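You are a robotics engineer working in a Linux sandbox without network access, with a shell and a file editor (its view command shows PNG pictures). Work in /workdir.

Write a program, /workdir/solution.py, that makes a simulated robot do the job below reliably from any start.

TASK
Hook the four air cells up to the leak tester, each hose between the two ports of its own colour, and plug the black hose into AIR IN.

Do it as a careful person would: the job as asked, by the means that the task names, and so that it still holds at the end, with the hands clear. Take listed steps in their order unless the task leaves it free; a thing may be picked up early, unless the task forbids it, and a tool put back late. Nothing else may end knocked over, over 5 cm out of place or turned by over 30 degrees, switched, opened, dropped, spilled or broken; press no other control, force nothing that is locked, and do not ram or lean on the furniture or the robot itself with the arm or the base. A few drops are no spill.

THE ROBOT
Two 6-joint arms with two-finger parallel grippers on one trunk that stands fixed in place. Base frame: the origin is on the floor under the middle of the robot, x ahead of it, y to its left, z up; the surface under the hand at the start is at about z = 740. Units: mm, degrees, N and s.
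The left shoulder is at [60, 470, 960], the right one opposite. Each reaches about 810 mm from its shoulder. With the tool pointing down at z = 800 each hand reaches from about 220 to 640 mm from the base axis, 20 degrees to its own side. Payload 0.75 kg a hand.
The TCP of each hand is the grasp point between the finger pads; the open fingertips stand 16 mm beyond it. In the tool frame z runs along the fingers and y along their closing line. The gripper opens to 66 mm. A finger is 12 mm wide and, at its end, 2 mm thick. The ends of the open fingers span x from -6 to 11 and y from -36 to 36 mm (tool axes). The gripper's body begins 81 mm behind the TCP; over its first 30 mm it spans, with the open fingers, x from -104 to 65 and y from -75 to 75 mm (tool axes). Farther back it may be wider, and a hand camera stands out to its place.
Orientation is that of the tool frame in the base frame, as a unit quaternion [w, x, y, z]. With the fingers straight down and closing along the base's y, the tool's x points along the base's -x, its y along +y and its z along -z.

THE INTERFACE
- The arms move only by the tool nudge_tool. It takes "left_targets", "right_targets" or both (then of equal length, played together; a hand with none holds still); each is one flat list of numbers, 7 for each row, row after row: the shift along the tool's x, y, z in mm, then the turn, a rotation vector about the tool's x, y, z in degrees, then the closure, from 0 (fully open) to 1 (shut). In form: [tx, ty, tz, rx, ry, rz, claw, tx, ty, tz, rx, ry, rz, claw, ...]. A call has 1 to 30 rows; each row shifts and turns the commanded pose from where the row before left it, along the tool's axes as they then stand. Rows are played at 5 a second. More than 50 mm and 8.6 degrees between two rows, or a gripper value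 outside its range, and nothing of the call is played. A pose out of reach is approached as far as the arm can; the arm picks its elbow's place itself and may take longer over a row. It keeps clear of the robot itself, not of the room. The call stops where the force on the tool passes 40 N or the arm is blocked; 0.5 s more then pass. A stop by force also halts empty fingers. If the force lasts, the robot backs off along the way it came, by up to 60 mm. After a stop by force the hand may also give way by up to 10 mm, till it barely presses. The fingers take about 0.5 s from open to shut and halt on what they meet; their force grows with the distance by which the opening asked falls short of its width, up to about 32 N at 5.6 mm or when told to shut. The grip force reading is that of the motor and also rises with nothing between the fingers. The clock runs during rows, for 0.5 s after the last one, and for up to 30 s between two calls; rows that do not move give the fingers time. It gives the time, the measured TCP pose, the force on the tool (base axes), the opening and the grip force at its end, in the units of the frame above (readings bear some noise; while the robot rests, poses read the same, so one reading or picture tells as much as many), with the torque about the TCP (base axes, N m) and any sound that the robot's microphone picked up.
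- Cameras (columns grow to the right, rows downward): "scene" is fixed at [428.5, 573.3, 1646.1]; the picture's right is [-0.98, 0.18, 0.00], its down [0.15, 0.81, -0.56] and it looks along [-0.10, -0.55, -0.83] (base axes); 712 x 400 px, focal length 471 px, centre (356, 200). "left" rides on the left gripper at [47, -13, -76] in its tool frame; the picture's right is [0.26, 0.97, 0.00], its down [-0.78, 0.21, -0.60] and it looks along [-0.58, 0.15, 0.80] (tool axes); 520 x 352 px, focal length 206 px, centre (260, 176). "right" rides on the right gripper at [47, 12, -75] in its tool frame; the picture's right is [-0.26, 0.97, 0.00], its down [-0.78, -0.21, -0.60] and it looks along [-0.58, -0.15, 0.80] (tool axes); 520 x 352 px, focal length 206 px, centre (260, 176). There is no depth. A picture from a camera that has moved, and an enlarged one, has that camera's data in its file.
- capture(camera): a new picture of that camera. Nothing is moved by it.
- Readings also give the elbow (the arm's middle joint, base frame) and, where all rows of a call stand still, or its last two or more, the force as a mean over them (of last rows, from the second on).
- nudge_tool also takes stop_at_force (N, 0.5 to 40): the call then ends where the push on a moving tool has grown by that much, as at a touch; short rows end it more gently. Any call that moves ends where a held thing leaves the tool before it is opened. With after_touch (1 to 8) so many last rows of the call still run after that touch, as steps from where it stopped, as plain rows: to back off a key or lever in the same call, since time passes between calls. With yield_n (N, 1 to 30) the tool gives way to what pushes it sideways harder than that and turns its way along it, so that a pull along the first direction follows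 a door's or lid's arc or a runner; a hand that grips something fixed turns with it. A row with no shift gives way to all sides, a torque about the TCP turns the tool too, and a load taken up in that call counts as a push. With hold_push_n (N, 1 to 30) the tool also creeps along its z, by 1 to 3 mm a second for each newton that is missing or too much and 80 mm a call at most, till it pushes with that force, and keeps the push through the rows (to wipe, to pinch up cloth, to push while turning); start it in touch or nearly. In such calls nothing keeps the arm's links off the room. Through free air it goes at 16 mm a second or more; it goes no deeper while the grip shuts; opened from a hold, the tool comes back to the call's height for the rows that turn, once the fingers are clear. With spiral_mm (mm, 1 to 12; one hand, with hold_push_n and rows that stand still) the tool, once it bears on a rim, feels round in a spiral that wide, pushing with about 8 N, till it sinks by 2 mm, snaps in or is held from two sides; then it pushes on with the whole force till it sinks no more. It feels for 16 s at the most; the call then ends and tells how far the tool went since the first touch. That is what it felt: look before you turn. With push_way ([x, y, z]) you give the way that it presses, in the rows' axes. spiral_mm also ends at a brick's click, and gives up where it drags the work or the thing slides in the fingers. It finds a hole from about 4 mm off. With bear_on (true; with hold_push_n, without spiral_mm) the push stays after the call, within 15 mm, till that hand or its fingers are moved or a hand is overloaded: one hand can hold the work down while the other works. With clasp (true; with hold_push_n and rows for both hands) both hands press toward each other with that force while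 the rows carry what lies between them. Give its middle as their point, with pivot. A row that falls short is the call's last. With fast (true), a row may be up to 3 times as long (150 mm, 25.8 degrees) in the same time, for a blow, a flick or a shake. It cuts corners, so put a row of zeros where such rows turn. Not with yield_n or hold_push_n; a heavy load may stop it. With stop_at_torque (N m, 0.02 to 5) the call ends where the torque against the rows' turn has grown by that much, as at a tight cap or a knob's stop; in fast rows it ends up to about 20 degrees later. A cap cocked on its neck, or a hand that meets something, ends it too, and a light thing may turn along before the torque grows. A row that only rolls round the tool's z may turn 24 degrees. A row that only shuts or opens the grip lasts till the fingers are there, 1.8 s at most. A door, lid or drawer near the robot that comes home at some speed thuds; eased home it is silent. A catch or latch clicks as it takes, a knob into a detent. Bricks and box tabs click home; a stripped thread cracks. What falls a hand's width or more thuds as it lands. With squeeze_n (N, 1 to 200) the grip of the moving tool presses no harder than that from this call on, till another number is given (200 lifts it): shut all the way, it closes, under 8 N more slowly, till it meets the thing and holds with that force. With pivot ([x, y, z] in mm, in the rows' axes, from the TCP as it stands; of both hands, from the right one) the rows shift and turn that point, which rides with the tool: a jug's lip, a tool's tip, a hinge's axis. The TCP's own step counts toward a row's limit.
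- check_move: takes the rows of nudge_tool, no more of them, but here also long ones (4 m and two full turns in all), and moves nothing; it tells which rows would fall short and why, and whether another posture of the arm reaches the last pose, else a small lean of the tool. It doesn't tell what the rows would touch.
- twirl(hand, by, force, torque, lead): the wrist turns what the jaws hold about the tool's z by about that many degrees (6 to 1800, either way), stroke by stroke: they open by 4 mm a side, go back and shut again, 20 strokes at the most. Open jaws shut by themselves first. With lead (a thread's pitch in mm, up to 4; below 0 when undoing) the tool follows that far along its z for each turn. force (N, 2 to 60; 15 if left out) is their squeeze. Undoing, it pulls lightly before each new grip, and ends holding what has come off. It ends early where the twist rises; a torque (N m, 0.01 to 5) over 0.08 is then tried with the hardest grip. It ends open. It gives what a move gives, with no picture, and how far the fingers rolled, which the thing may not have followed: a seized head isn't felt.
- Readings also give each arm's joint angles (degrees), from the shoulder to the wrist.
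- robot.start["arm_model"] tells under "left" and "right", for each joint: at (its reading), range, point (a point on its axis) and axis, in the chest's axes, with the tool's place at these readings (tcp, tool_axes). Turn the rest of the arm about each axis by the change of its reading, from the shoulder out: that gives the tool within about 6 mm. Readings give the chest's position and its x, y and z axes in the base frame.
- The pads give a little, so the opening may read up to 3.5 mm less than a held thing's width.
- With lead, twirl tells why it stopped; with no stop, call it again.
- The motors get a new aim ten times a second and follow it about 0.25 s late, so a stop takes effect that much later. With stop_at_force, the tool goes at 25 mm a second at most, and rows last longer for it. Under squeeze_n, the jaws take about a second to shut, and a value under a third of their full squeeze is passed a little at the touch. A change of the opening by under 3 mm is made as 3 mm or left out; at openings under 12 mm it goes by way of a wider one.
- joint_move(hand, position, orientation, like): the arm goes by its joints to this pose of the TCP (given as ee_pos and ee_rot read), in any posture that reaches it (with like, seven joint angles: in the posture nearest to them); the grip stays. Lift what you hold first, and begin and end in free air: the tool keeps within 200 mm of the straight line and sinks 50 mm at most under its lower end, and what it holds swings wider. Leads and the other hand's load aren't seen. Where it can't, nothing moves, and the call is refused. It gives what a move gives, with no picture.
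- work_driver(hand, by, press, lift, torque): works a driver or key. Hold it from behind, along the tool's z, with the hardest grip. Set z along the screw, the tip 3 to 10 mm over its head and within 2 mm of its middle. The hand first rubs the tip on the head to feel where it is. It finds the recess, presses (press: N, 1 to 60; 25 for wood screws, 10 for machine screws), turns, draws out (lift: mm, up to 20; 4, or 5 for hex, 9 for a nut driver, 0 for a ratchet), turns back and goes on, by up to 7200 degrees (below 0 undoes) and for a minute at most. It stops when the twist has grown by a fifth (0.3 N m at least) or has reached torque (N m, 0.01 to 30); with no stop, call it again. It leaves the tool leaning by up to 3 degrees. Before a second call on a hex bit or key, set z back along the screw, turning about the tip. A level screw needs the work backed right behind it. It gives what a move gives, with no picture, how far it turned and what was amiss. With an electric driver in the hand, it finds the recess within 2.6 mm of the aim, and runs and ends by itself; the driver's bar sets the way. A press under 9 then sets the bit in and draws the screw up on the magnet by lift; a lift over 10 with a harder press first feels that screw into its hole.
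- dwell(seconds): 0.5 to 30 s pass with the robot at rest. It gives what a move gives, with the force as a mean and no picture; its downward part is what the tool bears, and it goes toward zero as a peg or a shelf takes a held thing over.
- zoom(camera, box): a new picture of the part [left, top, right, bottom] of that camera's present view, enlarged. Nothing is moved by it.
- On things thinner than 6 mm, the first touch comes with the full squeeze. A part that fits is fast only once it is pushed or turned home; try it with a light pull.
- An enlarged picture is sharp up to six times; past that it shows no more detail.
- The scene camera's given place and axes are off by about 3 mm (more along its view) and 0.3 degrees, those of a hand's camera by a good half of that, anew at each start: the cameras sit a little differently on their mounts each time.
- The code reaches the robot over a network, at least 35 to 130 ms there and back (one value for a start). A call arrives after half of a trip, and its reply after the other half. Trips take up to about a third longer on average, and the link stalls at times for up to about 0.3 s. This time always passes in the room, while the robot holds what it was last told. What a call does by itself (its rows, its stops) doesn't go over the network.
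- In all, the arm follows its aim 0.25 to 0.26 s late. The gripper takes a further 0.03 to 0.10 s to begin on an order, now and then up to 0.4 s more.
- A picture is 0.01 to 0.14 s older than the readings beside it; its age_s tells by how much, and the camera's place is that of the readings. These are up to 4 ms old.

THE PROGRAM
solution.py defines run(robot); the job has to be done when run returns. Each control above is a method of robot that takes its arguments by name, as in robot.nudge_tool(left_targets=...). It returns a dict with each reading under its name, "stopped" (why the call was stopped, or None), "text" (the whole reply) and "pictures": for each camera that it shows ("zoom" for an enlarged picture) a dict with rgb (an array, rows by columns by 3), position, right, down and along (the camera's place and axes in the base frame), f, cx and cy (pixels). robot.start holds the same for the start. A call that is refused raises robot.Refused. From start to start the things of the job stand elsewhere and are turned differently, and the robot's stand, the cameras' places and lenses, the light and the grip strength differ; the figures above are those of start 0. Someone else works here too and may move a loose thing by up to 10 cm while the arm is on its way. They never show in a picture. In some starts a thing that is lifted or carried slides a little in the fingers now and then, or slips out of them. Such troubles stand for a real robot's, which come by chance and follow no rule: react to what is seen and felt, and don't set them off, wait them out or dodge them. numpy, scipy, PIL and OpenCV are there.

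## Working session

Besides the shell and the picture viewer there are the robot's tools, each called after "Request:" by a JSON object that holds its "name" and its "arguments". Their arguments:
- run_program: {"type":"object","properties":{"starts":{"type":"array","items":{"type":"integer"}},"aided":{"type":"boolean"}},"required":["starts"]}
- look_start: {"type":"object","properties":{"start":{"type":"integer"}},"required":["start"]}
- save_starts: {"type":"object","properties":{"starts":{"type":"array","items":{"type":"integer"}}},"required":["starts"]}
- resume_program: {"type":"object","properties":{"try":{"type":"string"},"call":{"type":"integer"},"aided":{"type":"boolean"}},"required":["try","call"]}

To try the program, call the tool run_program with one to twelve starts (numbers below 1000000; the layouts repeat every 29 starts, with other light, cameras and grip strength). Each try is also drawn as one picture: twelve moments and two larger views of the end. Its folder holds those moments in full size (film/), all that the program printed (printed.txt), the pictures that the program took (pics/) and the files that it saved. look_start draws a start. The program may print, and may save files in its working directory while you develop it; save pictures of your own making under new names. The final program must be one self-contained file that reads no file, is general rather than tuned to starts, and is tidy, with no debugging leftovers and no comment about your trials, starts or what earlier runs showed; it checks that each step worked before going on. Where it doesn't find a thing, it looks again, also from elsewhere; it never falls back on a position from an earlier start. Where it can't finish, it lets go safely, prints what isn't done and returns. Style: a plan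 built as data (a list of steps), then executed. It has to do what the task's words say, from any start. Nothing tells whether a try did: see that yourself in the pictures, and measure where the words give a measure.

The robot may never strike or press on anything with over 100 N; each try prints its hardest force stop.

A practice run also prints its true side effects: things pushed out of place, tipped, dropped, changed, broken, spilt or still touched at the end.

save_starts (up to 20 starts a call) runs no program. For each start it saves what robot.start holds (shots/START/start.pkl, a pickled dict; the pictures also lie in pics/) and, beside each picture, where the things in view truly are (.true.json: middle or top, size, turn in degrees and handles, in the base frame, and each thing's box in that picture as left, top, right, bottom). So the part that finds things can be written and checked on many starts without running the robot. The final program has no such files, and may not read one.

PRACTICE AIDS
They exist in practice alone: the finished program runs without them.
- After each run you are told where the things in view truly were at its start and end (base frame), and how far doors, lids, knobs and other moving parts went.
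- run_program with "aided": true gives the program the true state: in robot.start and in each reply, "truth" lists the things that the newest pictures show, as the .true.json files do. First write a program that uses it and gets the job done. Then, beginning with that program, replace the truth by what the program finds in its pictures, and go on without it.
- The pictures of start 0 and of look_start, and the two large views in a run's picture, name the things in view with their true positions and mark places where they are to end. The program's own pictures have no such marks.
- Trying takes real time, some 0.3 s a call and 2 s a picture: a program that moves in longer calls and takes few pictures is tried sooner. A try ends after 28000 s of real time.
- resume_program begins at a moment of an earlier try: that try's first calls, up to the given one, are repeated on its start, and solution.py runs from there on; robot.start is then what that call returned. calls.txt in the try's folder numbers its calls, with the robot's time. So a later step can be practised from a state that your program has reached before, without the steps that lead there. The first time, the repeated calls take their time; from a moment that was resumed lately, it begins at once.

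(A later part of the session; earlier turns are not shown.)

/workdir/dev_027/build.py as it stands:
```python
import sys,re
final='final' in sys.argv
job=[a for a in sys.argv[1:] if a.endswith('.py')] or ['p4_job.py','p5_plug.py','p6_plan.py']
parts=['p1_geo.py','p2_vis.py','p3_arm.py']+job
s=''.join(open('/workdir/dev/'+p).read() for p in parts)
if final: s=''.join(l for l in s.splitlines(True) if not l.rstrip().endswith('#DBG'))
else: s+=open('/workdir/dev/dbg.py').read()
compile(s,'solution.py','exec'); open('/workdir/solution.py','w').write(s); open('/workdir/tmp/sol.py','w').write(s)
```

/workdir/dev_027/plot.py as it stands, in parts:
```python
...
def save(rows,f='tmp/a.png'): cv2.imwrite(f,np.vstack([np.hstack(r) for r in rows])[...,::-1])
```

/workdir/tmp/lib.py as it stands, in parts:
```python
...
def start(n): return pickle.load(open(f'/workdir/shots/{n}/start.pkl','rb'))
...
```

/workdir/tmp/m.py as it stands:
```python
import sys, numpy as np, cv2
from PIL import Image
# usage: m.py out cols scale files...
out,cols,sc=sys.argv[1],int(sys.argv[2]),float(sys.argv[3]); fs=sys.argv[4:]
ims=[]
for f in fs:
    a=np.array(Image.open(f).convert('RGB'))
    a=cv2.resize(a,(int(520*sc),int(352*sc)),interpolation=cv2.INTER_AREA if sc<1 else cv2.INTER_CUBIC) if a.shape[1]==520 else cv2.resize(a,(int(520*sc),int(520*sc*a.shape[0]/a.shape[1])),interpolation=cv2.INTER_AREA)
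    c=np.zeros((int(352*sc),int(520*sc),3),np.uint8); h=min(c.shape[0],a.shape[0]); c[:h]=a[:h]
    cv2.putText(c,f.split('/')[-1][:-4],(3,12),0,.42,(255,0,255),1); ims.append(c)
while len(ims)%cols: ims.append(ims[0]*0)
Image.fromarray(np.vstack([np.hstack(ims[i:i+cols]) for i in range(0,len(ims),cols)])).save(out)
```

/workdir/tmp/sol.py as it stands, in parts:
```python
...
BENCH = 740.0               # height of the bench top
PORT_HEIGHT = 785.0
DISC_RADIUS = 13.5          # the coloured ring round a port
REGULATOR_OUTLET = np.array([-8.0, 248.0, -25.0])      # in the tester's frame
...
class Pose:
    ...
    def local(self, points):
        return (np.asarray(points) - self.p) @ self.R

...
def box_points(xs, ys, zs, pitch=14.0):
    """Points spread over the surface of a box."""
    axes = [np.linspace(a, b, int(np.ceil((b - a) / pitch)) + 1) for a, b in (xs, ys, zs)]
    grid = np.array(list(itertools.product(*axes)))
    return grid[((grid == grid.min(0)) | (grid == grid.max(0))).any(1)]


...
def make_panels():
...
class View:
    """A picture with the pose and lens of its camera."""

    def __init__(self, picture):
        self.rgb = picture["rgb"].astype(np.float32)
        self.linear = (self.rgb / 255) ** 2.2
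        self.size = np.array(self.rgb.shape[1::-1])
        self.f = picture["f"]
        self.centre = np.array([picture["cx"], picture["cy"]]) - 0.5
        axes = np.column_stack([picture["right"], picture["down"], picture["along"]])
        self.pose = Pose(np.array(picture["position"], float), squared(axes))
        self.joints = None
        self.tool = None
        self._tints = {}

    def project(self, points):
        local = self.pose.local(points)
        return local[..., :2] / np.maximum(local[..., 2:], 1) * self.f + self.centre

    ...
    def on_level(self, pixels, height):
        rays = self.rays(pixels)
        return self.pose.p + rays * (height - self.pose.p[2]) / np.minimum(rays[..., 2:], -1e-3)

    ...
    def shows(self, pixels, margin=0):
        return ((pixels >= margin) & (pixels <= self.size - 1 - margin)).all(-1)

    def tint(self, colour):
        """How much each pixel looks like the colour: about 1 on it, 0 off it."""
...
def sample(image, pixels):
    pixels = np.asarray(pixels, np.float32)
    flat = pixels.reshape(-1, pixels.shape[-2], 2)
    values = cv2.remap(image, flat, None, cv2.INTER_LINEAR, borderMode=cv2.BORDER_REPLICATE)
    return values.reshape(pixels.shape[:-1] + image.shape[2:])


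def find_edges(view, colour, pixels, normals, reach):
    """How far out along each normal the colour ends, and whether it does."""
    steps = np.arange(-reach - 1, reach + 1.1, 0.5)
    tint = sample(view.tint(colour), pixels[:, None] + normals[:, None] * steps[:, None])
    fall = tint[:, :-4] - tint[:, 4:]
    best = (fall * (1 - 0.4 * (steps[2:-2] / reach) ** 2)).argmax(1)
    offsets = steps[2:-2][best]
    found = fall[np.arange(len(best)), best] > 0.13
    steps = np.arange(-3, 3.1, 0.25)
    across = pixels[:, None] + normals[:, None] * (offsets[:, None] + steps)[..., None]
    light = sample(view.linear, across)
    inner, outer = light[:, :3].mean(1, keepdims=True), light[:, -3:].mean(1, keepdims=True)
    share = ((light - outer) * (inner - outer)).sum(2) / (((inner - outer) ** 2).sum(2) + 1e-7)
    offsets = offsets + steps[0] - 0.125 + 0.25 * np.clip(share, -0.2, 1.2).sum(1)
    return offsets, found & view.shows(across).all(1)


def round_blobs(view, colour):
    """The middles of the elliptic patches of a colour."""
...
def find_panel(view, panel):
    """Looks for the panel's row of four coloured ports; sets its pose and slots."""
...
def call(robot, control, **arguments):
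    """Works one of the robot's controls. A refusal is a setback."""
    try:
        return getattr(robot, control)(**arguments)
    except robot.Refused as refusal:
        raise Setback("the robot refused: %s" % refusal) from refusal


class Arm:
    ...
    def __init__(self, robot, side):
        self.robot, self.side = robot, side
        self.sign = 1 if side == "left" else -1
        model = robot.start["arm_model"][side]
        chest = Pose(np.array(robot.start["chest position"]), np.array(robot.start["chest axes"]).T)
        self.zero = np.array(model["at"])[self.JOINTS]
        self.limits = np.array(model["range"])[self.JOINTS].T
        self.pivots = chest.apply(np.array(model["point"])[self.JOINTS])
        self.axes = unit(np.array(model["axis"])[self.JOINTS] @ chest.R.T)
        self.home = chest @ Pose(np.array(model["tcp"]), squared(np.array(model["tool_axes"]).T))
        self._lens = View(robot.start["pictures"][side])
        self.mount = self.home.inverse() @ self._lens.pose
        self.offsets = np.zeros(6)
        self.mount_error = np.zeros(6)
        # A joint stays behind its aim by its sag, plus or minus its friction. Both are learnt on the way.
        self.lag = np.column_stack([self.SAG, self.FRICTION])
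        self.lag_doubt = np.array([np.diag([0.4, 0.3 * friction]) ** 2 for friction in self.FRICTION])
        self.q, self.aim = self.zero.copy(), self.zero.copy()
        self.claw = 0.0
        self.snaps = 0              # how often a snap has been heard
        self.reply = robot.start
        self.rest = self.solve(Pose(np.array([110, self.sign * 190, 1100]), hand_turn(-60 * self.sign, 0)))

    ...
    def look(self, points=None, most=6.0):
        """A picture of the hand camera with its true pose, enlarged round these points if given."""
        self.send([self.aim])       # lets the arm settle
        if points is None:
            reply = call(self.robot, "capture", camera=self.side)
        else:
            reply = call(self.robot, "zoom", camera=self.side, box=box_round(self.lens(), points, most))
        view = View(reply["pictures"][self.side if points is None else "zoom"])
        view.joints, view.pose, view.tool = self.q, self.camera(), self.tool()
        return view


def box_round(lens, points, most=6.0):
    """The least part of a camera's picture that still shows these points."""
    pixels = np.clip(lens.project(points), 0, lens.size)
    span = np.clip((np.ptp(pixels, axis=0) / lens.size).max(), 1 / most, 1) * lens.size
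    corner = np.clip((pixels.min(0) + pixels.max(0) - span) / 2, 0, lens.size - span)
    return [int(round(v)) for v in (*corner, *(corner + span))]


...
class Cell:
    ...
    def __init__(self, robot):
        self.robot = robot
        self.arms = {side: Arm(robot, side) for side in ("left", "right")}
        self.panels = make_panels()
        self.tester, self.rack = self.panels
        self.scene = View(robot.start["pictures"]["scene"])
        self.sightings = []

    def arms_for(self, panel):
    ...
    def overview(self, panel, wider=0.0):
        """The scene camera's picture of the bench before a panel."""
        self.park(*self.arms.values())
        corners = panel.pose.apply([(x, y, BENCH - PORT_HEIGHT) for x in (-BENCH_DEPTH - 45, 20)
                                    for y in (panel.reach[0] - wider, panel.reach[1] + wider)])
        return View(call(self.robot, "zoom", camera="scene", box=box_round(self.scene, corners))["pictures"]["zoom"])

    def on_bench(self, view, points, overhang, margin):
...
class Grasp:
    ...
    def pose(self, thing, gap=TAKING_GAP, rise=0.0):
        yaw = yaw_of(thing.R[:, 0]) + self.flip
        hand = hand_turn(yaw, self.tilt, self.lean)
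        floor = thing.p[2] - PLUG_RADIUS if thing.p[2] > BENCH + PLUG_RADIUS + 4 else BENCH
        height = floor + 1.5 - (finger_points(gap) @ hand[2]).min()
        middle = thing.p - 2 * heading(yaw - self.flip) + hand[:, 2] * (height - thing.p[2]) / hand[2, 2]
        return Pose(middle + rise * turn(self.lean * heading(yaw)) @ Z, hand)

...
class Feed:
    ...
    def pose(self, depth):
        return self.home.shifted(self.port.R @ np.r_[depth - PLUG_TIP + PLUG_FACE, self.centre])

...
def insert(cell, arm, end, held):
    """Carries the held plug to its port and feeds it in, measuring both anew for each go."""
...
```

Request:
{"name": "run_program", "arguments": {"starts": [245,251,252,257,233,247,259,236,237,256,234,261]}}

```text
start 245: the program ran to its end; ended at 798 s after 668 calls; force stops 1, the hardest at 40 N; side effects: none; picture: runs/030_start245/film.png
truly, at the start (base frame, mm): green hose middle [257.0, -145.0, 743.0]; green hose plug middle [263.0, 174.0, 748.0], turned 2.0 degrees; green hose plug middle [237.0, -463.0, 748.0], turned -8.0 degrees; red hose middle [238.0, -56.0, 743.0]; red hose plug middle [251.0, 261.0, 748.0], turned 14.0 degrees; red hose plug middle [230.0, -375.0, 748.0], turned -14.0 degrees; blue hose middle [336.0, -168.0, 743.0]; blue hose plug middle [319.0, 150.0, 748.0], turned 4.0 degrees; blue hose plug middle [349.0, -487.0, 748.0], turned 1.0 degrees; yellow hose middle [388.0, -160.0, 743.0]; yellow hose plug middle [380.0, 158.0, 748.0], turned 4.0 degrees; yellow hose plug middle [392.0, -479.0, 748.0], turned -3.0 degrees; black hose middle [329.0, 307.0, 746.0]; black hose plug middle [385.0, 243.0, 748.0], turned 59.0 degrees
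truly, at the end (base frame, mm): green hose middle [327.0, -168.0, 761.0]; green hose plug middle [453.0, 47.0, 785.0], turned 84.0 degrees; green hose plug middle [453.0, -381.0, 785.0], turned -89.0 degrees; red hose middle [317.0, -22.0, 757.0]; red hose plug middle [452.0, 163.0, 785.0], turned 89.0 degrees; red hose plug middle [453.0, -213.0, 785.0], turned -89.0 degrees; blue hose middle [302.0, -153.0, 757.0]; blue hose plug middle [453.0, -11.0, 785.0], turned -88.0 degrees; blue hose plug middle [453.0, -297.0, 785.0], turned -33.0 degrees; yellow hose middle [295.0, -8.0, 756.0]; yellow hose plug middle [453.0, 105.0, 785.0], turned 88.0 degrees; yellow hose plug middle [453.0, -129.0, 785.0], turned 66.0 degrees; black hose middle [361.0, 279.0, 758.0]; black hose plug middle [453.0, 221.0, 785.0], turned 83.0 degrees

start 251: the program ran to its end; ended at 684 s after 584 calls; force stops 0; side effects: none; picture: runs/030_start251/film.png
truly, at the start (base frame, mm): green hose middle [317.0, -252.0, 743.0]; green hose plug middle [314.0, 66.0, 748.0], turned 3.0 degrees; green hose plug middle [317.0, -571.0, 748.0], turned -3.0 degrees; red hose middle [288.0, -161.0, 743.0]; red hose plug middle [283.0, 157.0, 748.0], turned 14.0 degrees; red hose plug middle [290.0, -480.0, 748.0], turned -8.0 degrees; blue hose middle [443.0, -272.0, 743.0]; blue hose plug middle [439.0, 46.0, 748.0], turned 3.0 degrees; blue hose plug middle [462.0, -589.0, 748.0], turned 14.0 degrees; yellow hose middle [415.0, -198.0, 743.0]; yellow hose plug middle [434.0, 120.0, 748.0], turned -1.0 degrees; yellow hose plug middle [391.0, -516.0, 748.0], turned -8.0 degrees; black hose middle [334.0, 278.0, 746.0]; black hose plug middle [398.0, 241.0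, 748.0], turned 67.0 degrees
truly, at the end (base frame, mm): green hose middle [326.0, -208.0, 757.0]; green hose plug middle [453.0, -3.0, 785.0], turned 86.0 degrees; green hose plug middle [453.0, -431.0, 785.0], turned 88.0 degrees; red hose middle [314.0, -74.0, 759.0]; red hose plug middle [453.0, 113.0, 785.0], turned 79.0 degrees; red hose plug middle [453.0, -263.0, 785.0], turned -90.0 degrees; blue hose middle [302.0, -212.0, 756.0]; blue hose plug middle [453.0, -61.0, 785.0], turned 89.0 degrees; blue hose plug middle [453.0, -347.0, 785.0], turned -87.0 degrees; yellow hose middle [305.0, -99.0, 758.0]; yellow hose plug middle [453.0, 55.0, 785.0], turned 86.0 degrees; yellow hose plug middle [453.0, -179.0, 785.0], turned -86.0 degrees; black hose middle [361.0, 228.0, 757.0]; black hose plug middle [453.0, 171.0, 785.0], turned 90.0 degrees

start 252: the program ran to its end; ended at 655 s after 586 calls; force stops 0; side effects: none; picture: runs/030_start252/film.png
truly, at the start (base frame, mm): green hose middle [245.0, -5.0, 743.0]; green hose plug middle [230.0, 313.0, 748.0], turned 5.0 degrees; green hose plug middle [256.0, -323.0, 748.0], turned -1.0 degrees; red hose middle [303.0, -12.0, 743.0]; red hose plug middle [301.0, 307.0, 748.0], turned 13.0 degrees; red hose plug middle [302.0, -330.0, 748.0], turned -8.0 degrees; blue hose middle [353.0, -100.0, 743.0]; blue hose plug middle [333.0, 218.0, 748.0], turned 5.0 degrees; blue hose plug middle [368.0, -418.0, 748.0], turned 2.0 degrees; yellow hose middle [410.0, -38.0, 743.0]; yellow hose plug middle [381.0, 279.0, 748.0], turned 8.0 degrees; yellow hose plug middle [434.0, -356.0, 748.0], turned 1.0 degrees; black hose middle [340.0, 424.0, 746.0]; black hose plug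 middle [413.0, 380.0, 748.0], turned 51.0 degrees
truly, at the end (base frame, mm): green hose middle [328.0, -63.0, 758.0]; green hose plug middle [453.0, 147.0, 785.0], turned 77.0 degrees; green hose plug middle [453.0, -281.0, 785.0], turned -92.0 degrees; red hose middle [315.0, 79.0, 758.0]; red hose plug middle [453.0, 263.0, 785.0], turned 88.0 degrees; red hose plug middle [453.0, -113.0, 785.0], turned -89.0 degrees; blue hose middle [304.0, -32.0, 758.0]; blue hose plug middle [453.0, 89.0, 785.0], turned -15.0 degrees; blue hose plug middle [453.0, -197.0, 785.0], turned -88.0 degrees; yellow hose middle [310.0, 40.0, 758.0]; yellow hose plug middle [453.0, 205.0, 785.0], turned 88.0 degrees; yellow hose plug middle [453.0, -29.0, 785.0], turned 80.0 degrees; black hose middle [362.0, 378.0, 757.0]; black hose plug middle [453.0, 321.0, 785.0], turned 95.0 degrees

start 257: the program ran to its end; ended at 637 s after 547 calls; force stops 1, the hardest at 40 N; side effects: none; picture: runs/030_start257/film.png
truly, at the start (base frame, mm): green hose middle [238.0, -28.0, 743.0]; green hose plug middle [238.0, 290.0, 748.0], turned 3.0 degrees; green hose plug middle [234.0, -347.0, 748.0], turned -4.0 degrees; red hose middle [283.0, -47.0, 743.0]; red hose plug middle [296.0, 271.0, 748.0], turned 11.0 degrees; red hose plug middle [267.0, -365.0, 748.0], turned -11.0 degrees; blue hose middle [332.0, -122.0, 743.0]; blue hose plug middle [341.0, 196.0, 748.0], turned -1.0 degrees; blue hose plug middle [318.0, -440.0, 748.0], turned -3.0 degrees; yellow hose middle [409.0, -48.0, 743.0]; yellow hose plug middle [397.0, 270.0, 748.0], turned 5.0 degrees; yellow hose plug middle [417.0, -366.0, 748.0], turned -2.0 degrees; black hose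 middle [340.0, 372.0, 746.0]; black hose plug middle [414.0, 326.0, 748.0], turned 48.0 degrees
truly, at the end (base frame, mm): green hose middle [327.0, -116.0, 757.0]; green hose plug middle [453.0, 97.0, 785.0], turned -86.0 degrees; green hose plug middle [452.0, -331.0, 785.0], turned -90.0 degrees; red hose middle [314.0, 29.0, 759.0]; red hose plug middle [452.0, 213.0, 785.0], turned 84.0 degrees; red hose plug middle [453.0, -163.0, 785.0], turned -88.0 degrees; blue hose middle [304.0, -82.0, 758.0]; blue hose plug middle [453.0, 39.0, 785.0], turned -85.0 degrees; blue hose plug middle [453.0, -247.0, 785.0], turned -68.0 degrees; yellow hose middle [309.0, -7.0, 758.0]; yellow hose plug middle [453.0, 155.0, 785.0], turned 83.0 degrees; yellow hose plug middle [453.0, -79.0, 785.0], turned -167.0 degrees; black hose middle [362.0, 329.0, 756.0]; black hose plug middle [453.0, 271.0, 786.0], turned 94.0 degrees

start 233: the program ran to its end; ended at 990 s after 795 calls; force stops 0; side effects: none; picture: runs/030_start233/film.png
truly, at the start (base frame, mm): green hose middle [358.0, -68.0, 744.0]; green hose plug middle [433.0, 237.0, 748.0], turned 159.0 degrees; green hose plug middle [357.0, -380.0, 748.0], turned 7.0 degrees; red hose middle [394.0, -73.0, 744.0]; red hose plug middle [264.0, 186.0, 712.0], turned -91.0 degrees; red hose plug middle [378.0, -376.0, 748.0], turned 162.0 degrees; blue hose middle [485.0, -192.0, 744.0]; blue hose plug middle [533.0, 118.0, 748.0], turned -179.0 degrees; blue hose plug middle [448.0, -505.0, 748.0], turned 179.0 degrees; yellow hose middle [491.0, -114.0, 743.0]; yellow hose plug middle [455.0, 200.0, 748.0], turned 5.0 degrees; yellow hose plug middle [530.0, -426.0, 748.0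], turned -11.0 degrees; black hose middle [427.0, 327.0, 746.0]; black hose plug middle [478.0, 269.0, 748.0], turned 56.0 degrees
truly, at the end (base frame, mm): green hose middle [445.0, -141.0, 764.0]; green hose plug middle [553.0, 46.0, 785.0], turned 91.0 degrees; green hose plug middle [552.0, -381.0, 785.0], turned -69.0 degrees; red hose middle [454.0, -29.0, 763.0]; red hose plug middle [553.0, 163.0, 785.0], turned 88.0 degrees; red hose plug middle [553.0, -213.0, 784.0], turned 94.0 degrees; blue hose middle [466.0, -178.0, 760.0]; blue hose plug middle [552.0, -11.0, 785.0], turned -87.0 degrees; blue hose plug middle [553.0, -297.0, 785.0], turned -103.0 degrees; yellow hose middle [456.0, -85.0, 762.0]; yellow hose plug middle [552.0, 105.0, 785.0], turned 83.0 degrees; yellow hose plug middle [553.0, -130.0, 785.0], turned 92.0 degrees; black hose middle [461.0, 280.0, 757.0]; black hose plug middle [553.0, 221.0, 784.0], turned 77.0 degrees

start 247: the program ran to its end; ended at 907 s after 702 calls; force stops 1, the hardest at 46 N; side effects: none; picture: runs/030_start247/film.png
truly, at the start (base frame, mm): green hose middle [407.0, -173.0, 747.0]; green hose plug middle [545.0, 105.0, 753.0], turned 164.0 degrees; green hose plug middle [371.0, -481.0, 748.0], turned -173.0 degrees; red hose middle [363.0, -26.0, 743.0]; red hose plug middle [334.0, 290.0, 748.0], turned 48.0 degrees; red hose plug middle [392.0, -340.0, 748.0], turned -71.0 degrees; blue hose middle [509.0, -234.0, 743.0]; blue hose plug middle [527.0, 73.0, 748.0], turned 14.0 degrees; blue hose plug middle [501.0, -544.0, 748.0], turned 16.0 degrees; yellow hose middle [508.0, -143.0, 744.0]; yellow hose plug middle [468.0, 171.0, 748.0], turned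 6.0 degrees; yellow hose plug middle [545.0, -457.0, 748.0], turned 0.0 degrees; black hose middle [434.0, 336.0, 746.0]; black hose plug middle [498.0, 299.0, 748.0], turned 63.0 degrees
truly, at the end (base frame, mm): green hose middle [426.0, -167.0, 762.0]; green hose plug middle [553.0, 47.0, 785.0], turned -82.0 degrees; green hose plug middle [553.0, -381.0, 785.0], turned -90.0 degrees; red hose middle [413.0, -23.0, 759.0]; red hose plug middle [553.0, 163.0, 785.0], turned 87.0 degrees; red hose plug middle [552.0, -213.0, 785.0], turned -86.0 degrees; blue hose middle [406.0, -181.0, 757.0]; blue hose plug middle [553.0, -11.0, 785.0], turned 89.0 degrees; blue hose plug middle [552.0, -297.0, 785.0], turned -90.0 degrees; yellow hose middle [397.0, -30.0, 757.0]; yellow hose plug middle [553.0, 105.0, 785.0], turned -86.0 degrees; yellow hose plug middle [553.0, -129.0, 785.0], turned -86.0 degrees; black hose middle [462.0, 276.0, 757.0]; black hose plug middle [554.0, 221.0, 785.0], turned 91.0 degrees

start 259: the program ran to its end; ended at 98 s after 83 calls; force stops 0; side effects: none; picture: runs/030_start259/film.png
truly, at the start (base frame, mm): green hose middle [309.0, -115.0, 743.0]; green hose plug middle [310.0, 204.0, 748.0], turned 2.0 degrees; green hose plug middle [304.0, -433.0, 748.0], turned -4.0 degrees; red hose middle [355.0, -69.0, 743.0]; red hose plug middle [366.0, 249.0, 748.0], turned 11.0 degrees; red hose plug middle [341.0, -388.0, 748.0], turned -11.0 degrees; blue hose middle [375.0, -156.0, 743.0]; blue hose plug middle [374.0, 162.0, 748.0], turned 1.0 degrees; blue hose plug middle [370.0, -475.0, 748.0], turned -2.0 degrees; yellow hose middle [490.0, -158.0, 743.0]; yellow hose plug middle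 [481.0, 161.0, 748.0], turned 8.0 degrees; yellow hose plug middle [514.0, -474.0, 748.0], turned 12.0 degrees; black hose middle [374.0, 348.0, 746.0]; black hose plug middle [418.0, 305.0, 748.0], turned 69.0 degrees
truly, at the end (base frame, mm): green hose middle [309.0, -115.0, 743.0]; green hose plug middle [310.0, 204.0, 748.0], turned 2.0 degrees; green hose plug middle [304.0, -433.0, 748.0], turned -4.0 degrees; red hose middle [355.0, -69.0, 743.0]; red hose plug middle [366.0, 249.0, 748.0], turned 11.0 degrees; red hose plug middle [341.0, -388.0, 748.0], turned -11.0 degrees; blue hose middle [375.0, -156.0, 743.0]; blue hose plug middle [374.0, 162.0, 748.0], turned 1.0 degrees; blue hose plug middle [370.0, -475.0, 748.0], turned -2.0 degrees; yellow hose middle [490.0, -158.0, 743.0]; yellow hose plug middle [481.0, 161.0, 748.0], turned 8.0 degrees; yellow hose plug middle [514.0, -474.0, 748.0], turned 12.0 degrees; black hose middle [374.0, 348.0, 746.0]; black hose plug middle [418.0, 305.0, 748.0], turned 69.0 degrees
Not done: no hose is plugged in.
Not done: the rack (the rack's ports were not found).

start 236: the program ran to its end; ended at 713 s after 559 calls; force stops 1, the hardest at 40 N; side effects: none; picture: runs/030_start236/film.png
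truly, at the start (base frame, mm): green hose middle [305.0, -255.0, 743.0]; green hose plug middle [319.0, 63.0, 748.0], turned 1.0 degrees; green hose plug middle [288.0, -573.0, 748.0], turned -7.0 degrees; red hose middle [268.0, -176.0, 743.0]; red hose plug middle [256.0, 143.0, 748.0], turned 15.0 degrees; red hose plug middle [276.0, -494.0, 748.0], turned -7.0 degrees; blue hose middle [342.0, -181.0, 743.0]; blue hose plug middle [343.0, 137.0, 748.0], turned 1.0 degrees; blue hose plug middle [336.0, -500.0, 748.0], turned -2.0 degrees; yellow hose middle [452.0, -213.0, 743.0]; yellow hose plug middle [449.0, 106.0, 748.0], turned 3.0 degrees; yellow hose plug middle [451.0, -531.0, 748.0], turned -4.0 degrees; black hose middle [325.0, 294.0, 746.0]; black hose plug middle [370.0, 237.0, 748.0], turned 55.0 degrees
truly, at the end (base frame, mm): green hose middle [328.0, -210.0, 759.0]; green hose plug middle [453.0, -3.0, 785.0], turned 84.0 degrees; green hose plug middle [453.0, -431.0, 785.0], turned 90.0 degrees; red hose middle [320.0, -99.0, 759.0]; red hose plug middle [453.0, 113.0, 785.0], turned 42.0 degrees; red hose plug middle [453.0, -263.0, 785.0], turned -89.0 degrees; blue hose middle [307.0, -170.0, 760.0]; blue hose plug middle [453.0, -61.0, 785.0], turned -89.0 degrees; blue hose plug middle [452.0, -347.0, 785.0], turned 84.0 degrees; yellow hose middle [323.0, -119.0, 760.0]; yellow hose plug middle [453.0, 55.0, 785.0], turned -84.0 degrees; yellow hose plug middle [453.0, -179.0, 785.0], turned 128.0 degrees; black hose middle [361.0, 229.0, 758.0]; black hose plug middle [453.0, 171.0, 785.0], turned 92.0 degrees

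start 237: the program ran to its end; ended at 632 s after 560 calls; force stops 1, the hardest at 41 N; side effects: none; picture: runs/030_start237/film.png
truly, at the start (base frame, mm): green hose middle [352.0, -225.0, 743.0]; green hose plug middle [367.0, 93.0, 748.0], turned 0.0 degrees; green hose plug middle [332.0, -543.0, 748.0], turned -7.0 degrees; red hose middle [279.0, -150.0, 743.0]; red hose plug middle [265.0, 168.0, 748.0], turned 15.0 degrees; red hose plug middle [289.0, -469.0, 748.0], turned -6.0 degrees; blue hose middle [324.0, -127.0, 743.0]; blue hose plug middle [315.0, 191.0, 748.0], turned 3.0 degrees; blue hose plug middle [328.0, -446.0, 748.0], turned 0.0 degrees; yellow hose middle [425.0, -134.0, 743.0]; yellow hose plug middle [419.0, 185.0, 748.0], turned 4.0 degrees; yellow hose plug middle [427.0, -452.0, 748.0], turned -3.0 degrees; black hose middle [335.0, 347.0, 746.0]; black hose plug middle [399.0, 306.0, 748.0], turned 54.0 degrees
truly, at the end (base frame, mm): green hose middle [335.0, -168.0, 771.0]; green hose plug middle [453.0, 47.0, 785.0], turned 91.0 degrees; green hose plug middle [453.0, -381.0, 785.0], turned -90.0 degrees; red hose middle [314.0, -24.0, 759.0]; red hose plug middle [453.0, 163.0, 785.0], turned 87.0 degrees; red hose plug middle [453.0, -213.0, 785.0], turned -88.0 degrees; blue hose middle [309.0, -123.0, 761.0]; blue hose plug middle [453.0, -11.0, 785.0], turned -90.0 degrees; blue hose plug middle [453.0, -297.0, 785.0], turned -89.0 degrees; yellow hose middle [331.0, -67.0, 764.0]; yellow hose plug middle [453.0, 105.0, 785.0], turned 72.0 degrees; yellow hose plug middle [452.0, -129.0, 785.0], turned -90.0 degrees; black hose middle [361.0, 277.0, 756.0]; black hose plug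 middle [453.0, 221.0, 785.0], turned 85.0 degrees

start 256: the program ran to its end; ended at 667 s after 559 calls; force stops 1, the hardest at 40 N; side effects: none; picture: runs/030_start256/film.png
truly, at the start (base frame, mm): green hose middle [377.0, -247.0, 744.0]; green hose plug middle [451.0, 63.0, 748.0], turned -35.0 degrees; green hose plug middle [328.0, -561.0, 748.0], turned -5.0 degrees; red hose middle [357.0, -144.0, 743.0]; red hose plug middle [416.0, 151.0, 748.0], turned -174.0 degrees; red hose plug middle [287.0, -443.0, 748.0], turned 4.0 degrees; blue hose middle [311.0, -90.0, 745.0]; blue hose plug middle [298.0, 220.0, 748.0], turned 170.0 degrees; blue hose plug middle [426.0, -369.0, 748.0], turned -169.0 degrees; yellow hose middle [366.0, -80.0, 744.0]; yellow hose plug middle [351.0, 234.0, 748.0], turned -9.0 degrees; yellow hose plug middle [389.0, -393.0, 748.0], turned -9.0 degrees; black hose middle [332.0, 348.0, 746.0]; black hose plug middle [392.0, 307.0, 748.0], turned 59.0 degrees
truly, at the end (base frame, mm): green hose middle [328.0, -169.0, 756.0]; green hose plug middle [453.0, 47.0, 785.0], turned 88.0 degrees; green hose plug middle [452.0, -381.0, 785.0], turned -88.0 degrees; red hose middle [319.0, -44.0, 758.0]; red hose plug middle [453.0, 163.0, 785.0], turned 87.0 degrees; red hose plug middle [453.0, -213.0, 785.0], turned -90.0 degrees; blue hose middle [309.0, -119.0, 760.0]; blue hose plug middle [453.0, -11.0, 785.0], turned -88.0 degrees; blue hose plug middle [453.0, -297.0, 785.0], turned -88.0 degrees; yellow hose middle [319.0, -56.0, 764.0]; yellow hose plug middle [453.0, 105.0, 785.0], turned -94.0 degrees; yellow hose plug middle [453.0, -129.0, 785.0], turned 91.0 degrees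; black hose middle [362.0, 276.0, 758.0]; black hose plug middle [453.0, 221.0, 785.0], turned 100.0 degrees

start 234: the program ran to its end; ended at 656 s after 572 calls; force stops 1, the hardest at 40 N; side effects: none; picture: runs/030_start234/film.png
truly, at the start (base frame, mm): green hose middle [372.0, -295.0, 743.0]; green hose plug middle [425.0, 16.0, 748.0], turned 16.0 degrees; green hose plug middle [309.0, -604.0, 748.0], turned -24.0 degrees; red hose middle [283.0, -109.0, 743.0]; red hose plug middle [277.0, 210.0, 748.0], turned 11.0 degrees; red hose plug middle [286.0, -427.0, 748.0], turned -7.0 degrees; blue hose middle [309.0, -147.0, 744.0]; blue hose plug middle [311.0, 168.0, 748.0], turned 3.0 degrees; blue hose plug middle [212.0, -433.0, 748.0], turned -38.0 degrees; yellow hose middle [390.0, -174.0, 744.0]; yellow hose plug middle [357.0, 143.0, 748.0], turned -179.0 degrees; yellow hose plug middle [424.0, -489.0, 748.0], turned 179.0 degrees; black hose middle [340.0, 283.0, 746.0]; black hose plug middle [415.0, 264.0, 748.0], turned 67.0 degrees
truly, at the end (base frame, mm): green hose middle [332.0, -206.0, 756.0]; green hose plug middle [453.0, -3.0, 785.0], turned 86.0 degrees; green hose plug middle [453.0, -431.0, 785.0], turned 88.0 degrees; red hose middle [314.0, -74.0, 759.0]; red hose plug middle [453.0, 113.0, 785.0], turned 24.0 degrees; red hose plug middle [453.0, -263.0, 785.0], turned -85.0 degrees; blue hose middle [304.0, -178.0, 760.0]; blue hose plug middle [452.0, -61.0, 785.0], turned -90.0 degrees; blue hose plug middle [453.0, -347.0, 785.0], turned -85.0 degrees; yellow hose middle [318.0, -108.0, 762.0]; yellow hose plug middle [452.0, 55.0, 785.0], turned -96.0 degrees; yellow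 hose plug middle [453.0, -179.0, 784.0], turned 94.0 degrees; black hose middle [361.0, 227.0, 756.0]; black hose plug middle [452.0, 171.0, 785.0], turned 90.0 degrees

start 261: the program ran to its end; ended at 821 s after 635 calls; force stops 1, the hardest at 40 N; side effects: none; picture: runs/030_start261/film.png
truly, at the start (base frame, mm): green hose middle [238.0, -223.0, 743.0]; green hose plug middle [226.0, 95.0, 748.0], turned 5.0 degrees; green hose plug middle [246.0, -542.0, 748.0], turned -2.0 degrees; red hose middle [301.0, -154.0, 743.0]; red hose plug middle [306.0, 165.0, 748.0], turned 12.0 degrees; red hose plug middle [292.0, -472.0, 748.0], turned -10.0 degrees; blue hose middle [449.0, -280.0, 743.0]; blue hose plug middle [433.0, 38.0, 748.0], turned 4.0 degrees; blue hose plug middle [459.0, -598.0, 748.0], turned 1.0 degrees; yellow hose middle [379.0, -149.0, 743.0]; yellow hose plug middle [362.0, 169.0, 748.0], turned 6.0 degrees; yellow hose plug middle [392.0, -467.0, 748.0], turned -1.0 degrees; black hose middle [332.0, 302.0, 746.0]; black hose plug middle [390.0, 267.0, 748.0], turned 64.0 degrees
truly, at the end (base frame, mm): green hose middle [329.0, -204.0, 760.0]; green hose plug middle [453.0, -3.0, 785.0], turned -86.0 degrees; green hose plug middle [453.0, -431.0, 784.0], turned 88.0 degrees; red hose middle [315.0, -73.0, 758.0]; red hose plug middle [453.0, 113.0, 785.0], turned -64.0 degrees; red hose plug middle [453.0, -263.0, 785.0], turned -86.0 degrees; blue hose middle [305.0, -185.0, 760.0]; blue hose plug middle [452.0, -61.0, 785.0], turned 92.0 degrees; blue hose plug middle [453.0, -347.0, 785.0], turned 69.0 degrees; yellow hose middle [312.0, -112.0, 758.0]; yellow hose plug middle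 [453.0, 55.0, 785.0], turned 85.0 degrees; yellow hose plug middle [453.0, -179.0, 785.0], turned -90.0 degrees; black hose middle [362.0, 227.0, 757.0]; black hose plug middle [453.0, 171.0, 785.0], turned 87.0 degrees
```

```bash
cd /workdir; md5sum solution.py final_029.py; ls runs/030_start259/pics/*.png | xargs -n1 basename | tr '\n' ' '; python3 tmp/m.py tmp/s259.jpg 3 0.9 $(ls runs/030_start259/pics/0[0-9][1-9]_right.png runs/030_start259/pics/0[1-9]0_right.png | sort | head -5) runs/030_start259/pics/000_right.png
```

```text
666ad7356dc48fa64e4227fd3d5d6853  solution.py
666ad7356dc48fa64e4227fd3d5d6853  final_029.py
000_left.png 000_right.png 000_scene.png 006_left.png 009_zoom.png 013_zoom.png 016_zoom.png 020_zoom.png 023_zoom.png 027_zoom.png 030_zoom.png 036_right.png 039_right.png 042_right.png 046_right.png 049_right.png 057_right.png 060_right.png 064_right.png 067_right.png 071_right.png 078_right.png 082_right.png 085_right.png 089_right.png 092_right.png 
```

View /workdir/tmp/s259.jpg

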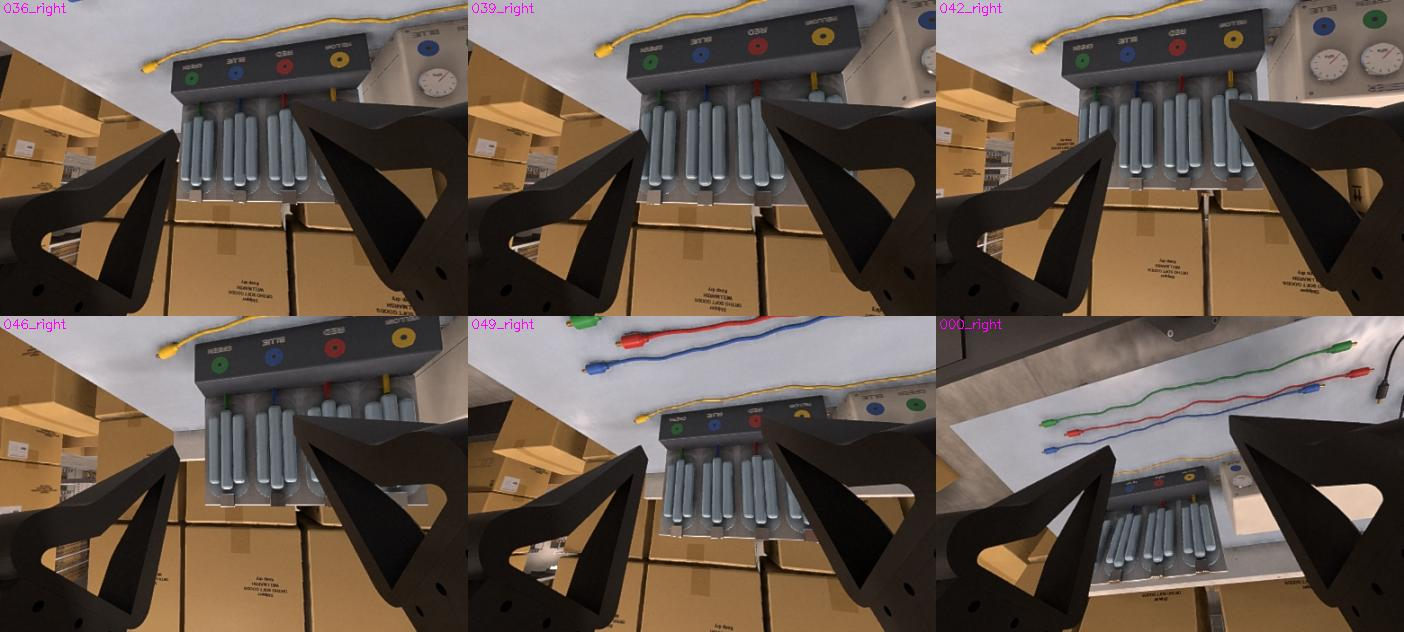

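```bash
cd /workdir; cat > tmp/t259.py <<'E'
import sys,json,glob,numpy as np,cv2
sys.path.insert(0,'/workdir/tmp')
import importlib,sol as S
from PIL import Image
np.set_printoptions(precision=2,suppress=True,linewidth=160)
def load(f):
    j=json.load(open(f[:-4]+'.json')) if glob.glob(f[:-4]+'.json') else None
    if j is None: return None
    j.setdefault('f',206); j.setdefault('cx',260); j.setdefault('cy',176)
    j['rgb']=np.array(Image.open(f).convert('RGB')); return S.View(j)
if __name__=='__main__':
  for n,spots in (('036',[(213,87),(262,81),(317,74),(377,66)]),('039',[(203,69),(259,61),(323,51),(395,40)]),('046',[(244,55),(304,46),(372,36),(448,24)])):
    v=load('/workdir/runs/030_start259/pics/%s_right.png'%n)
    print(n,{c:len(S.round_blobs(v,c)) for c in S.COLOURS})
    for c,(x,y) in zip(('green','blue','red','yellow'),spots):
        t=v.tint(c)[y-8:y+9,x-8:x+9]; m=t>=np.percentile(t,60)
        print('  ',c,np.median(v.rgb[y-8:y+9,x-8:x+9][m],0),np.median(t[m]))
    print('   bench',np.median(v.rgb[5:25,20:100].reshape(-1,3),0))
E
python3 tmp/t259.py
```

```text
036 {'red': 2, 'yellow': 2, 'green': 1, 'blue': 0}
   green [45. 82. 51.] 1.0
   blue [43. 59. 99.] 0.5487988
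   red [113.  39.  38.] 1.0
   yellow [135. 102.  35.] 0.8194746
   bench [187. 184. 191.]
039 {'red': 1, 'yellow': 1, 'green': 1, 'blue': 0}
   green [44. 82. 50.] 1.0
   blue [43. 58. 98.] 0.553007
   red [110.5  37.   36. ] 1.0
   yellow [131.  98.  31.] 0.84519297
   bench [183. 180. 186.]
046 {'red': 1, 'yellow': 1, 'green': 1, 'blue': 0}
   green [45. 84. 50.] 1.0
   blue [42. 58. 98.] 0.57926464
   red [111.  37.  35.] 1.0
   yellow [139. 104.  34.] 0.8460337
   bench [191. 187. 193.]
```

```bash
cd /workdir; cat > tmp/cast.py <<'E'
import sys,glob,re,numpy as np
sys.path.insert(0,'/workdir/tmp')
from t259 import load,S
seen={}
for d in sorted(glob.glob('/workdir/runs/*_start*')+glob.glob('/workdir/shots/*')):
    n=re.findall(r'\d+',d)[-1]
    if glob.glob(d+'/pics/000_right.json'): seen[n]=d
def bench(v):
    pts=np.array([(x,y,S.BENCH) for x in np.arange(310,440,6.) for y in np.arange(-500,300,6.)])
    px=v.project(pts); ok=v.shows(px,2)&(v.pose.local(pts)[:,2]>50)
    c=S.sample(v.rgb,px[ok]); br=c.sum(1)
    c=c[br>0.7*np.percentile(br,90)]
    return np.median(c,0),ok.sum(),len(c)
if __name__=='__main__':
  R={}
  for n,d in seen.items():
    for cam in ('scene','left','right'):
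        v=load(d+'/pics/000_%s.png'%cam); c,a,b=bench(v)
        r,g,bb=v.rgb.transpose(2,0,1); top=v.rgb.max(2)+12
        m=(bb-r)/top; m=m[(bb>g+10)&(bb>50)&(v.on_level(np.dstack(np.indices(r.shape)[::-1]),748)[...,0]<560)]
        R[n,cam]=(np.log(c[0]/c[1]),np.log(c[2]/c[1]),c[1],a,b,np.sort(m)[-40] if len(m)>40 else np.nan)
  for cam in ('scene','left','right'):
    A=np.array([v for k,v in R.items() if k[1]==cam]); print(cam,len(A)); print(np.nanpercentile(A,[0,3,25,50,75,97,100],axis=0).round(3).T)
    k=np.isfinite(A[:,5]); print('corr',np.corrcoef((A[:,1]-A[:,0])[k],A[k,5])[0,1])
  w=sorted(R,key=lambda k:R[k][1]-R[k][0])
  print([(k,round(float(R[k][1]-R[k][0]),2)) for k in w[:8]+w[-6:]])
E
python3 tmp/cast.py
```

```text
scene 116
[[  -0.2    -0.17   -0.13   -0.11   -0.09   -0.03   -0.01]
 [  -0.02    0.02    0.07    0.09    0.12    0.16    0.17]
 [ 133.31  146.89  169.49  178.88  198.76  228.22  237.47]
 [2948.   2948.   2948.   2948.   2948.   2948.   2948.  ]
 [1924.   2189.55 2491.   2630.   2692.5  2786.05 2819.  ]
 [   0.45    0.53    0.59    0.62    0.65    0.76    0.81]]
corr 0.45566304282546777
left 116
[[  -0.2    -0.17   -0.13   -0.11   -0.09   -0.05   -0.01]
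 [   0.      0.04    0.08    0.1     0.12    0.16    0.18]
 [ 101.08  139.74  158.62  168.57  185.06  213.06  253.  ]
 [ 741.   1386.2  1898.   1958.5  2284.5  2435.4  2451.  ]
 [ 722.   1253.45 1709.   1790.   1933.5  2126.55 2236.  ]
 [   0.48    0.53    0.59    0.63    0.66    0.69    0.76]]
corr 0.6189786507164791
right 116
[[  -0.2    -0.16   -0.13   -0.11   -0.08   -0.03    0.02]
 [  -0.02    0.03    0.07    0.1     0.12    0.15    0.17]
 [ 137.84  147.43  167.55  178.64  189.19  219.71  246.48]
 [1551.   1879.   2619.75 2670.   2929.5  2948.   2948.  ]
 [1110.   1360.05 2150.25 2331.   2451.25 2635.2  2692.  ]
 [   0.4     0.47    0.59    0.63    0.66    0.72    0.82]]
corr 0.47300701121253647
[(('256', 'scene'), -0.01), (('1', 'left'), 0.01), (('259', 'right'), 0.02), (('221', 'scene'), 0.03), (('176', 'scene'), 0.03), (('252', 'right'), 0.04), (('251', 'scene'), 0.05), (('169', 'right'), 0.05), (('170', 'left'), 0.33), (('261', 'scene'), 0.33), (('139', 'right'), 0.33), (('165', 'scene'), 0.33), (('122', 'left'), 0.33), (('215', 'scene'), 0.34)]
```

```bash
cd /workdir; cp -r dev dev_029; python3 - <<'E'
def sub(f,a,b):
    s=open(f).read(); assert s.count(a)==1,(f,a,s.count(a)); open(f,'w').write(s.replace(a,b))
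sub('dev/p1_geo.py','''PORT_HEIGHT = 785.0
''','''BENCH_TONE = np.array([0.9, 1.0, 1.1])      # its red, green and blue without a colour cast
PORT_HEIGHT = 785.0
''')
sub('dev/p2_vis.py','''    def __init__(self, picture):
        self.rgb = picture["rgb"].astype(np.float32)
''','''    def __init__(self, picture, gains=1.0):
        self.rgb = (picture["rgb"] * gains).astype(np.float32)
''')
sub('dev/p2_vis.py','''def find_edges(view''','''def white_balance(picture):
    """Gains for red, green and blue that take off a camera's colour cast, judged by the bench top."""
    view = View(picture)
    pixels = view.project(box_points((310, 440), (-500, 300), (BENCH, BENCH), 6))
    colours = sample(view.rgb, pixels)[view.shows(pixels, 2)]
    if len(colours) < 100:
        return np.ones(3)
    light = colours.sum(1)
    tone = np.median(colours[light > 0.7 * np.percentile(light, 90)], 0)
    return np.clip(BENCH_TONE * tone[1] / tone, 0.87, 1.15) if tone.max() < 250 else np.ones(3)


def find_edges(view''')
sub('dev/p3_arm.py','''        self._lens = View(robot.start["pictures"][side])
''','''        self.gains = white_balance(robot.start["pictures"][side])
        self._lens = View(robot.start["pictures"][side])
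''')
sub('dev/p3_arm.py','''if points is None else "zoom"])''','''if points is None else "zoom"], self.gains)''')
sub('dev/p4_job.py','''        self.scene = View(robot.start["pictures"]["scene"])
''','''        self.scene = View(robot.start["pictures"]["scene"])
        self.scene_gains = white_balance(robot.start["pictures"]["scene"])
''')
sub('dev/p4_job.py','''        return View(call(self.robot, "zoom", camera="scene", box=box_round(self.scene, corners))["pictures"]["zoom"])
''','''        reply = call(self.robot, "zoom", camera="scene", box=box_round(self.scene, corners))
        return View(reply["pictures"]["zoom"], self.scene_gains)
''')
E
python3 dev/build.py final; python3 tmp/lint.py; grep -n "View(" solution.py | cut -c1-130
cat > tmp/wb.py <<'E'
import sys,glob,re,json,os,inspect,numpy as np
sys.path.insert(0,'/workdir/tmp')
import sol as S
from PIL import Image
def pic(f):
    j=json.load(open(f[:-4]+'.json')); j['rgb']=np.array(Image.open(f).convert('RGB')); return j
src=inspect.getsource(S.round_blobs).replace('> 0.6)','> TH)'); exec(src,S.__dict__)
seen={}
for d in sorted(glob.glob('/workdir/runs/0[23]*_start*')): seen[re.findall(r'\d+',d)[-1]]=d
if __name__=='__main__':
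  R=[]
  for n,d in seen.items():
    for cam,k in (('left',0),('right',1)):
        fs=sorted(f for f in glob.glob(d+'/pics/*_%s.png'%cam) if '/000_' not in f)
        if not fs: continue
        g=S.white_balance(pic(d+'/pics/000_%s.png'%cam)); row=[]
        for gains in (1.0,g):
            v=S.View(pic(fs[0]),gains); ok=[]
            for th in np.arange(0.2,0.96,0.05):
                S.TH=th
                if S.find_panel(v,S.make_panels()[k]): ok.append(th)
            row+=[min(ok,default=9),max(ok,default=-1)]
        R.append((n,cam,*np.round(row,2).tolist(),g.round(2).tolist()))
  A=np.array([r[2:6] for r in R]); print(len(A)); print(np.percentile(A,[0,2,10,50,90,98,100],axis=0).round(2).T)
  for r in R:
    if r[3]<0.7 or r[5]<0.7 or r[4]>0.45: print(r)
E
python3 tmp/wb.py
```

```text
undefined set()
unused ['_', '__init__', '__matmul__', '__str__', 'run']
long lines [] 1674
263:    view = View(picture)
546:        self._lens = View(robot.start["pictures"][side])
736:        view = View(reply["pictures"][self.side if points is None else "zoom"], self.gains)
794:        self.scene = View(robot.start["pictures"]["scene"])
865:        return View(reply["pictures"]["zoom"], self.scene_gains)
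168
[[ 0.2   0.2   0.2   0.2   0.2   0.2   9.  ]
 [-1.    0.6   0.65  0.8   0.85  0.9   0.9 ]
 [ 0.2   0.2   0.2   0.2   0.2   0.2   9.  ]
 [-1.    0.7   0.74  0.8   0.85  0.85  0.9 ]]
('122', 'left', 0.2, 0.6, 0.2, 0.75, [1.09, 1.0, 0.96])
('154', 'left', 0.2, 0.65, 0.2, 0.7, [0.99, 1.0, 1.04])
('154', 'right', 0.2, 0.65, 0.2, 0.7, [0.99, 1.0, 1.05])
('160', 'left', 0.2, 0.7, 0.2, 0.65, [1.0, 1.0, 0.97])
('160', 'right', 0.2, 0.25, 0.2, 0.3, [1.01, 1.0, 0.95])
('169', 'right', 0.2, 0.6, 0.2, 0.8, [0.92, 1.0, 1.07])
('176', 'right', 0.2, 0.6, 0.2, 0.75, [0.93, 1.0, 1.07])
('206', 'left', 0.2, 0.6, 0.2, 0.7, [0.97, 1.0, 1.02])
('206', 'right', 0.2, 0.65, 0.2, 0.75, [0.94, 1.0, 1.04])
('218', 'left', 0.2, 0.65, 0.2, 0.7, [0.97, 1.0, 1.02])
('219', 'left', 0.2, 0.65, 0.2, 0.7, [1.0, 1.0, 1.05])
('221', 'left', 0.2, 0.65, 0.2, 0.75, [0.97, 1.0, 1.05])
('221', 'right', 0.2, 0.65, 0.2, 0.8, [0.96, 1.0, 1.06])
('242', 'left', 0.2, 0.6, 0.2, 0.75, [0.94, 1.0, 1.03])
('247', 'right', 9, -1, 9, -1, [0.97, 1.0, 1.01])
('251', 'left', 0.2, 0.65, 0.2, 0.75, [0.95, 1.0, 1.03])
('252', 'right', 0.2, 0.65, 0.2, 0.8, [0.89, 1.0, 1.05])
('256', 'left', 0.2, 0.6, 0.2, 0.75, [0.97, 1.0, 1.07])
('256', 'right', 0.2, 0.65, 0.2, 0.75, [0.94, 1.0, 1.05])
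('259', 'right', 0.2, 0.55, 0.2, 0.75, [0.88, 1.0, 1.06])
```

```bash
cd /workdir; python3 - <<'E'
import sys,glob,numpy as np
sys.path.insert(0,'tmp')
from wb import *
W=Image.new('RGB',(1040,2*150))
for i,n in enumerate(('160','247')):
    d=seen[n]; fs=sorted(f for f in glob.glob(d+'/pics/*_right.png') if '/000_' not in f)
    v=S.View(pic(fs[0]),S.white_balance(pic(d+'/pics/000_right.png')))
    S.TH=0.5
    print(n,len(fs),{c:[np.round(v.on_level(b,785)).tolist() for b in S.round_blobs(v,c)] for c in S.COLOURS})
    t=np.max([v.tint(c) for c in S.COLOURS],0)
    W.paste(Image.fromarray(v.rgb.clip(0,255).astype('uint8')[:150]),(0,150*i)); W.paste(Image.fromarray((t*255).astype('uint8')[:150]),(520,150*i))
W.save('tmp/two.png')
E
```

```text
160 2 {'red': [[648.0, -210.0, 785.0]], 'yellow': [[568.0, -452.0, 785.0], [626.0, 137.0, 785.0]], 'green': [[659.0, -410.0, 785.0], [630.0, 78.0, 785.0]], 'blue': [[654.0, -309.0, 785.0], [634.0, 16.0, 785.0]]}
247 2 {'red': [[644.0, -212.0, 785.0]], 'yellow': [[566.0, -453.0, 785.0], [622.0, 132.0, 785.0]], 'green': [[656.0, -411.0, 785.0], [626.0, 74.0, 785.0]], 'blue': [[650.0, -309.0, 785.0], [630.0, 13.0, 785.0]]}
```

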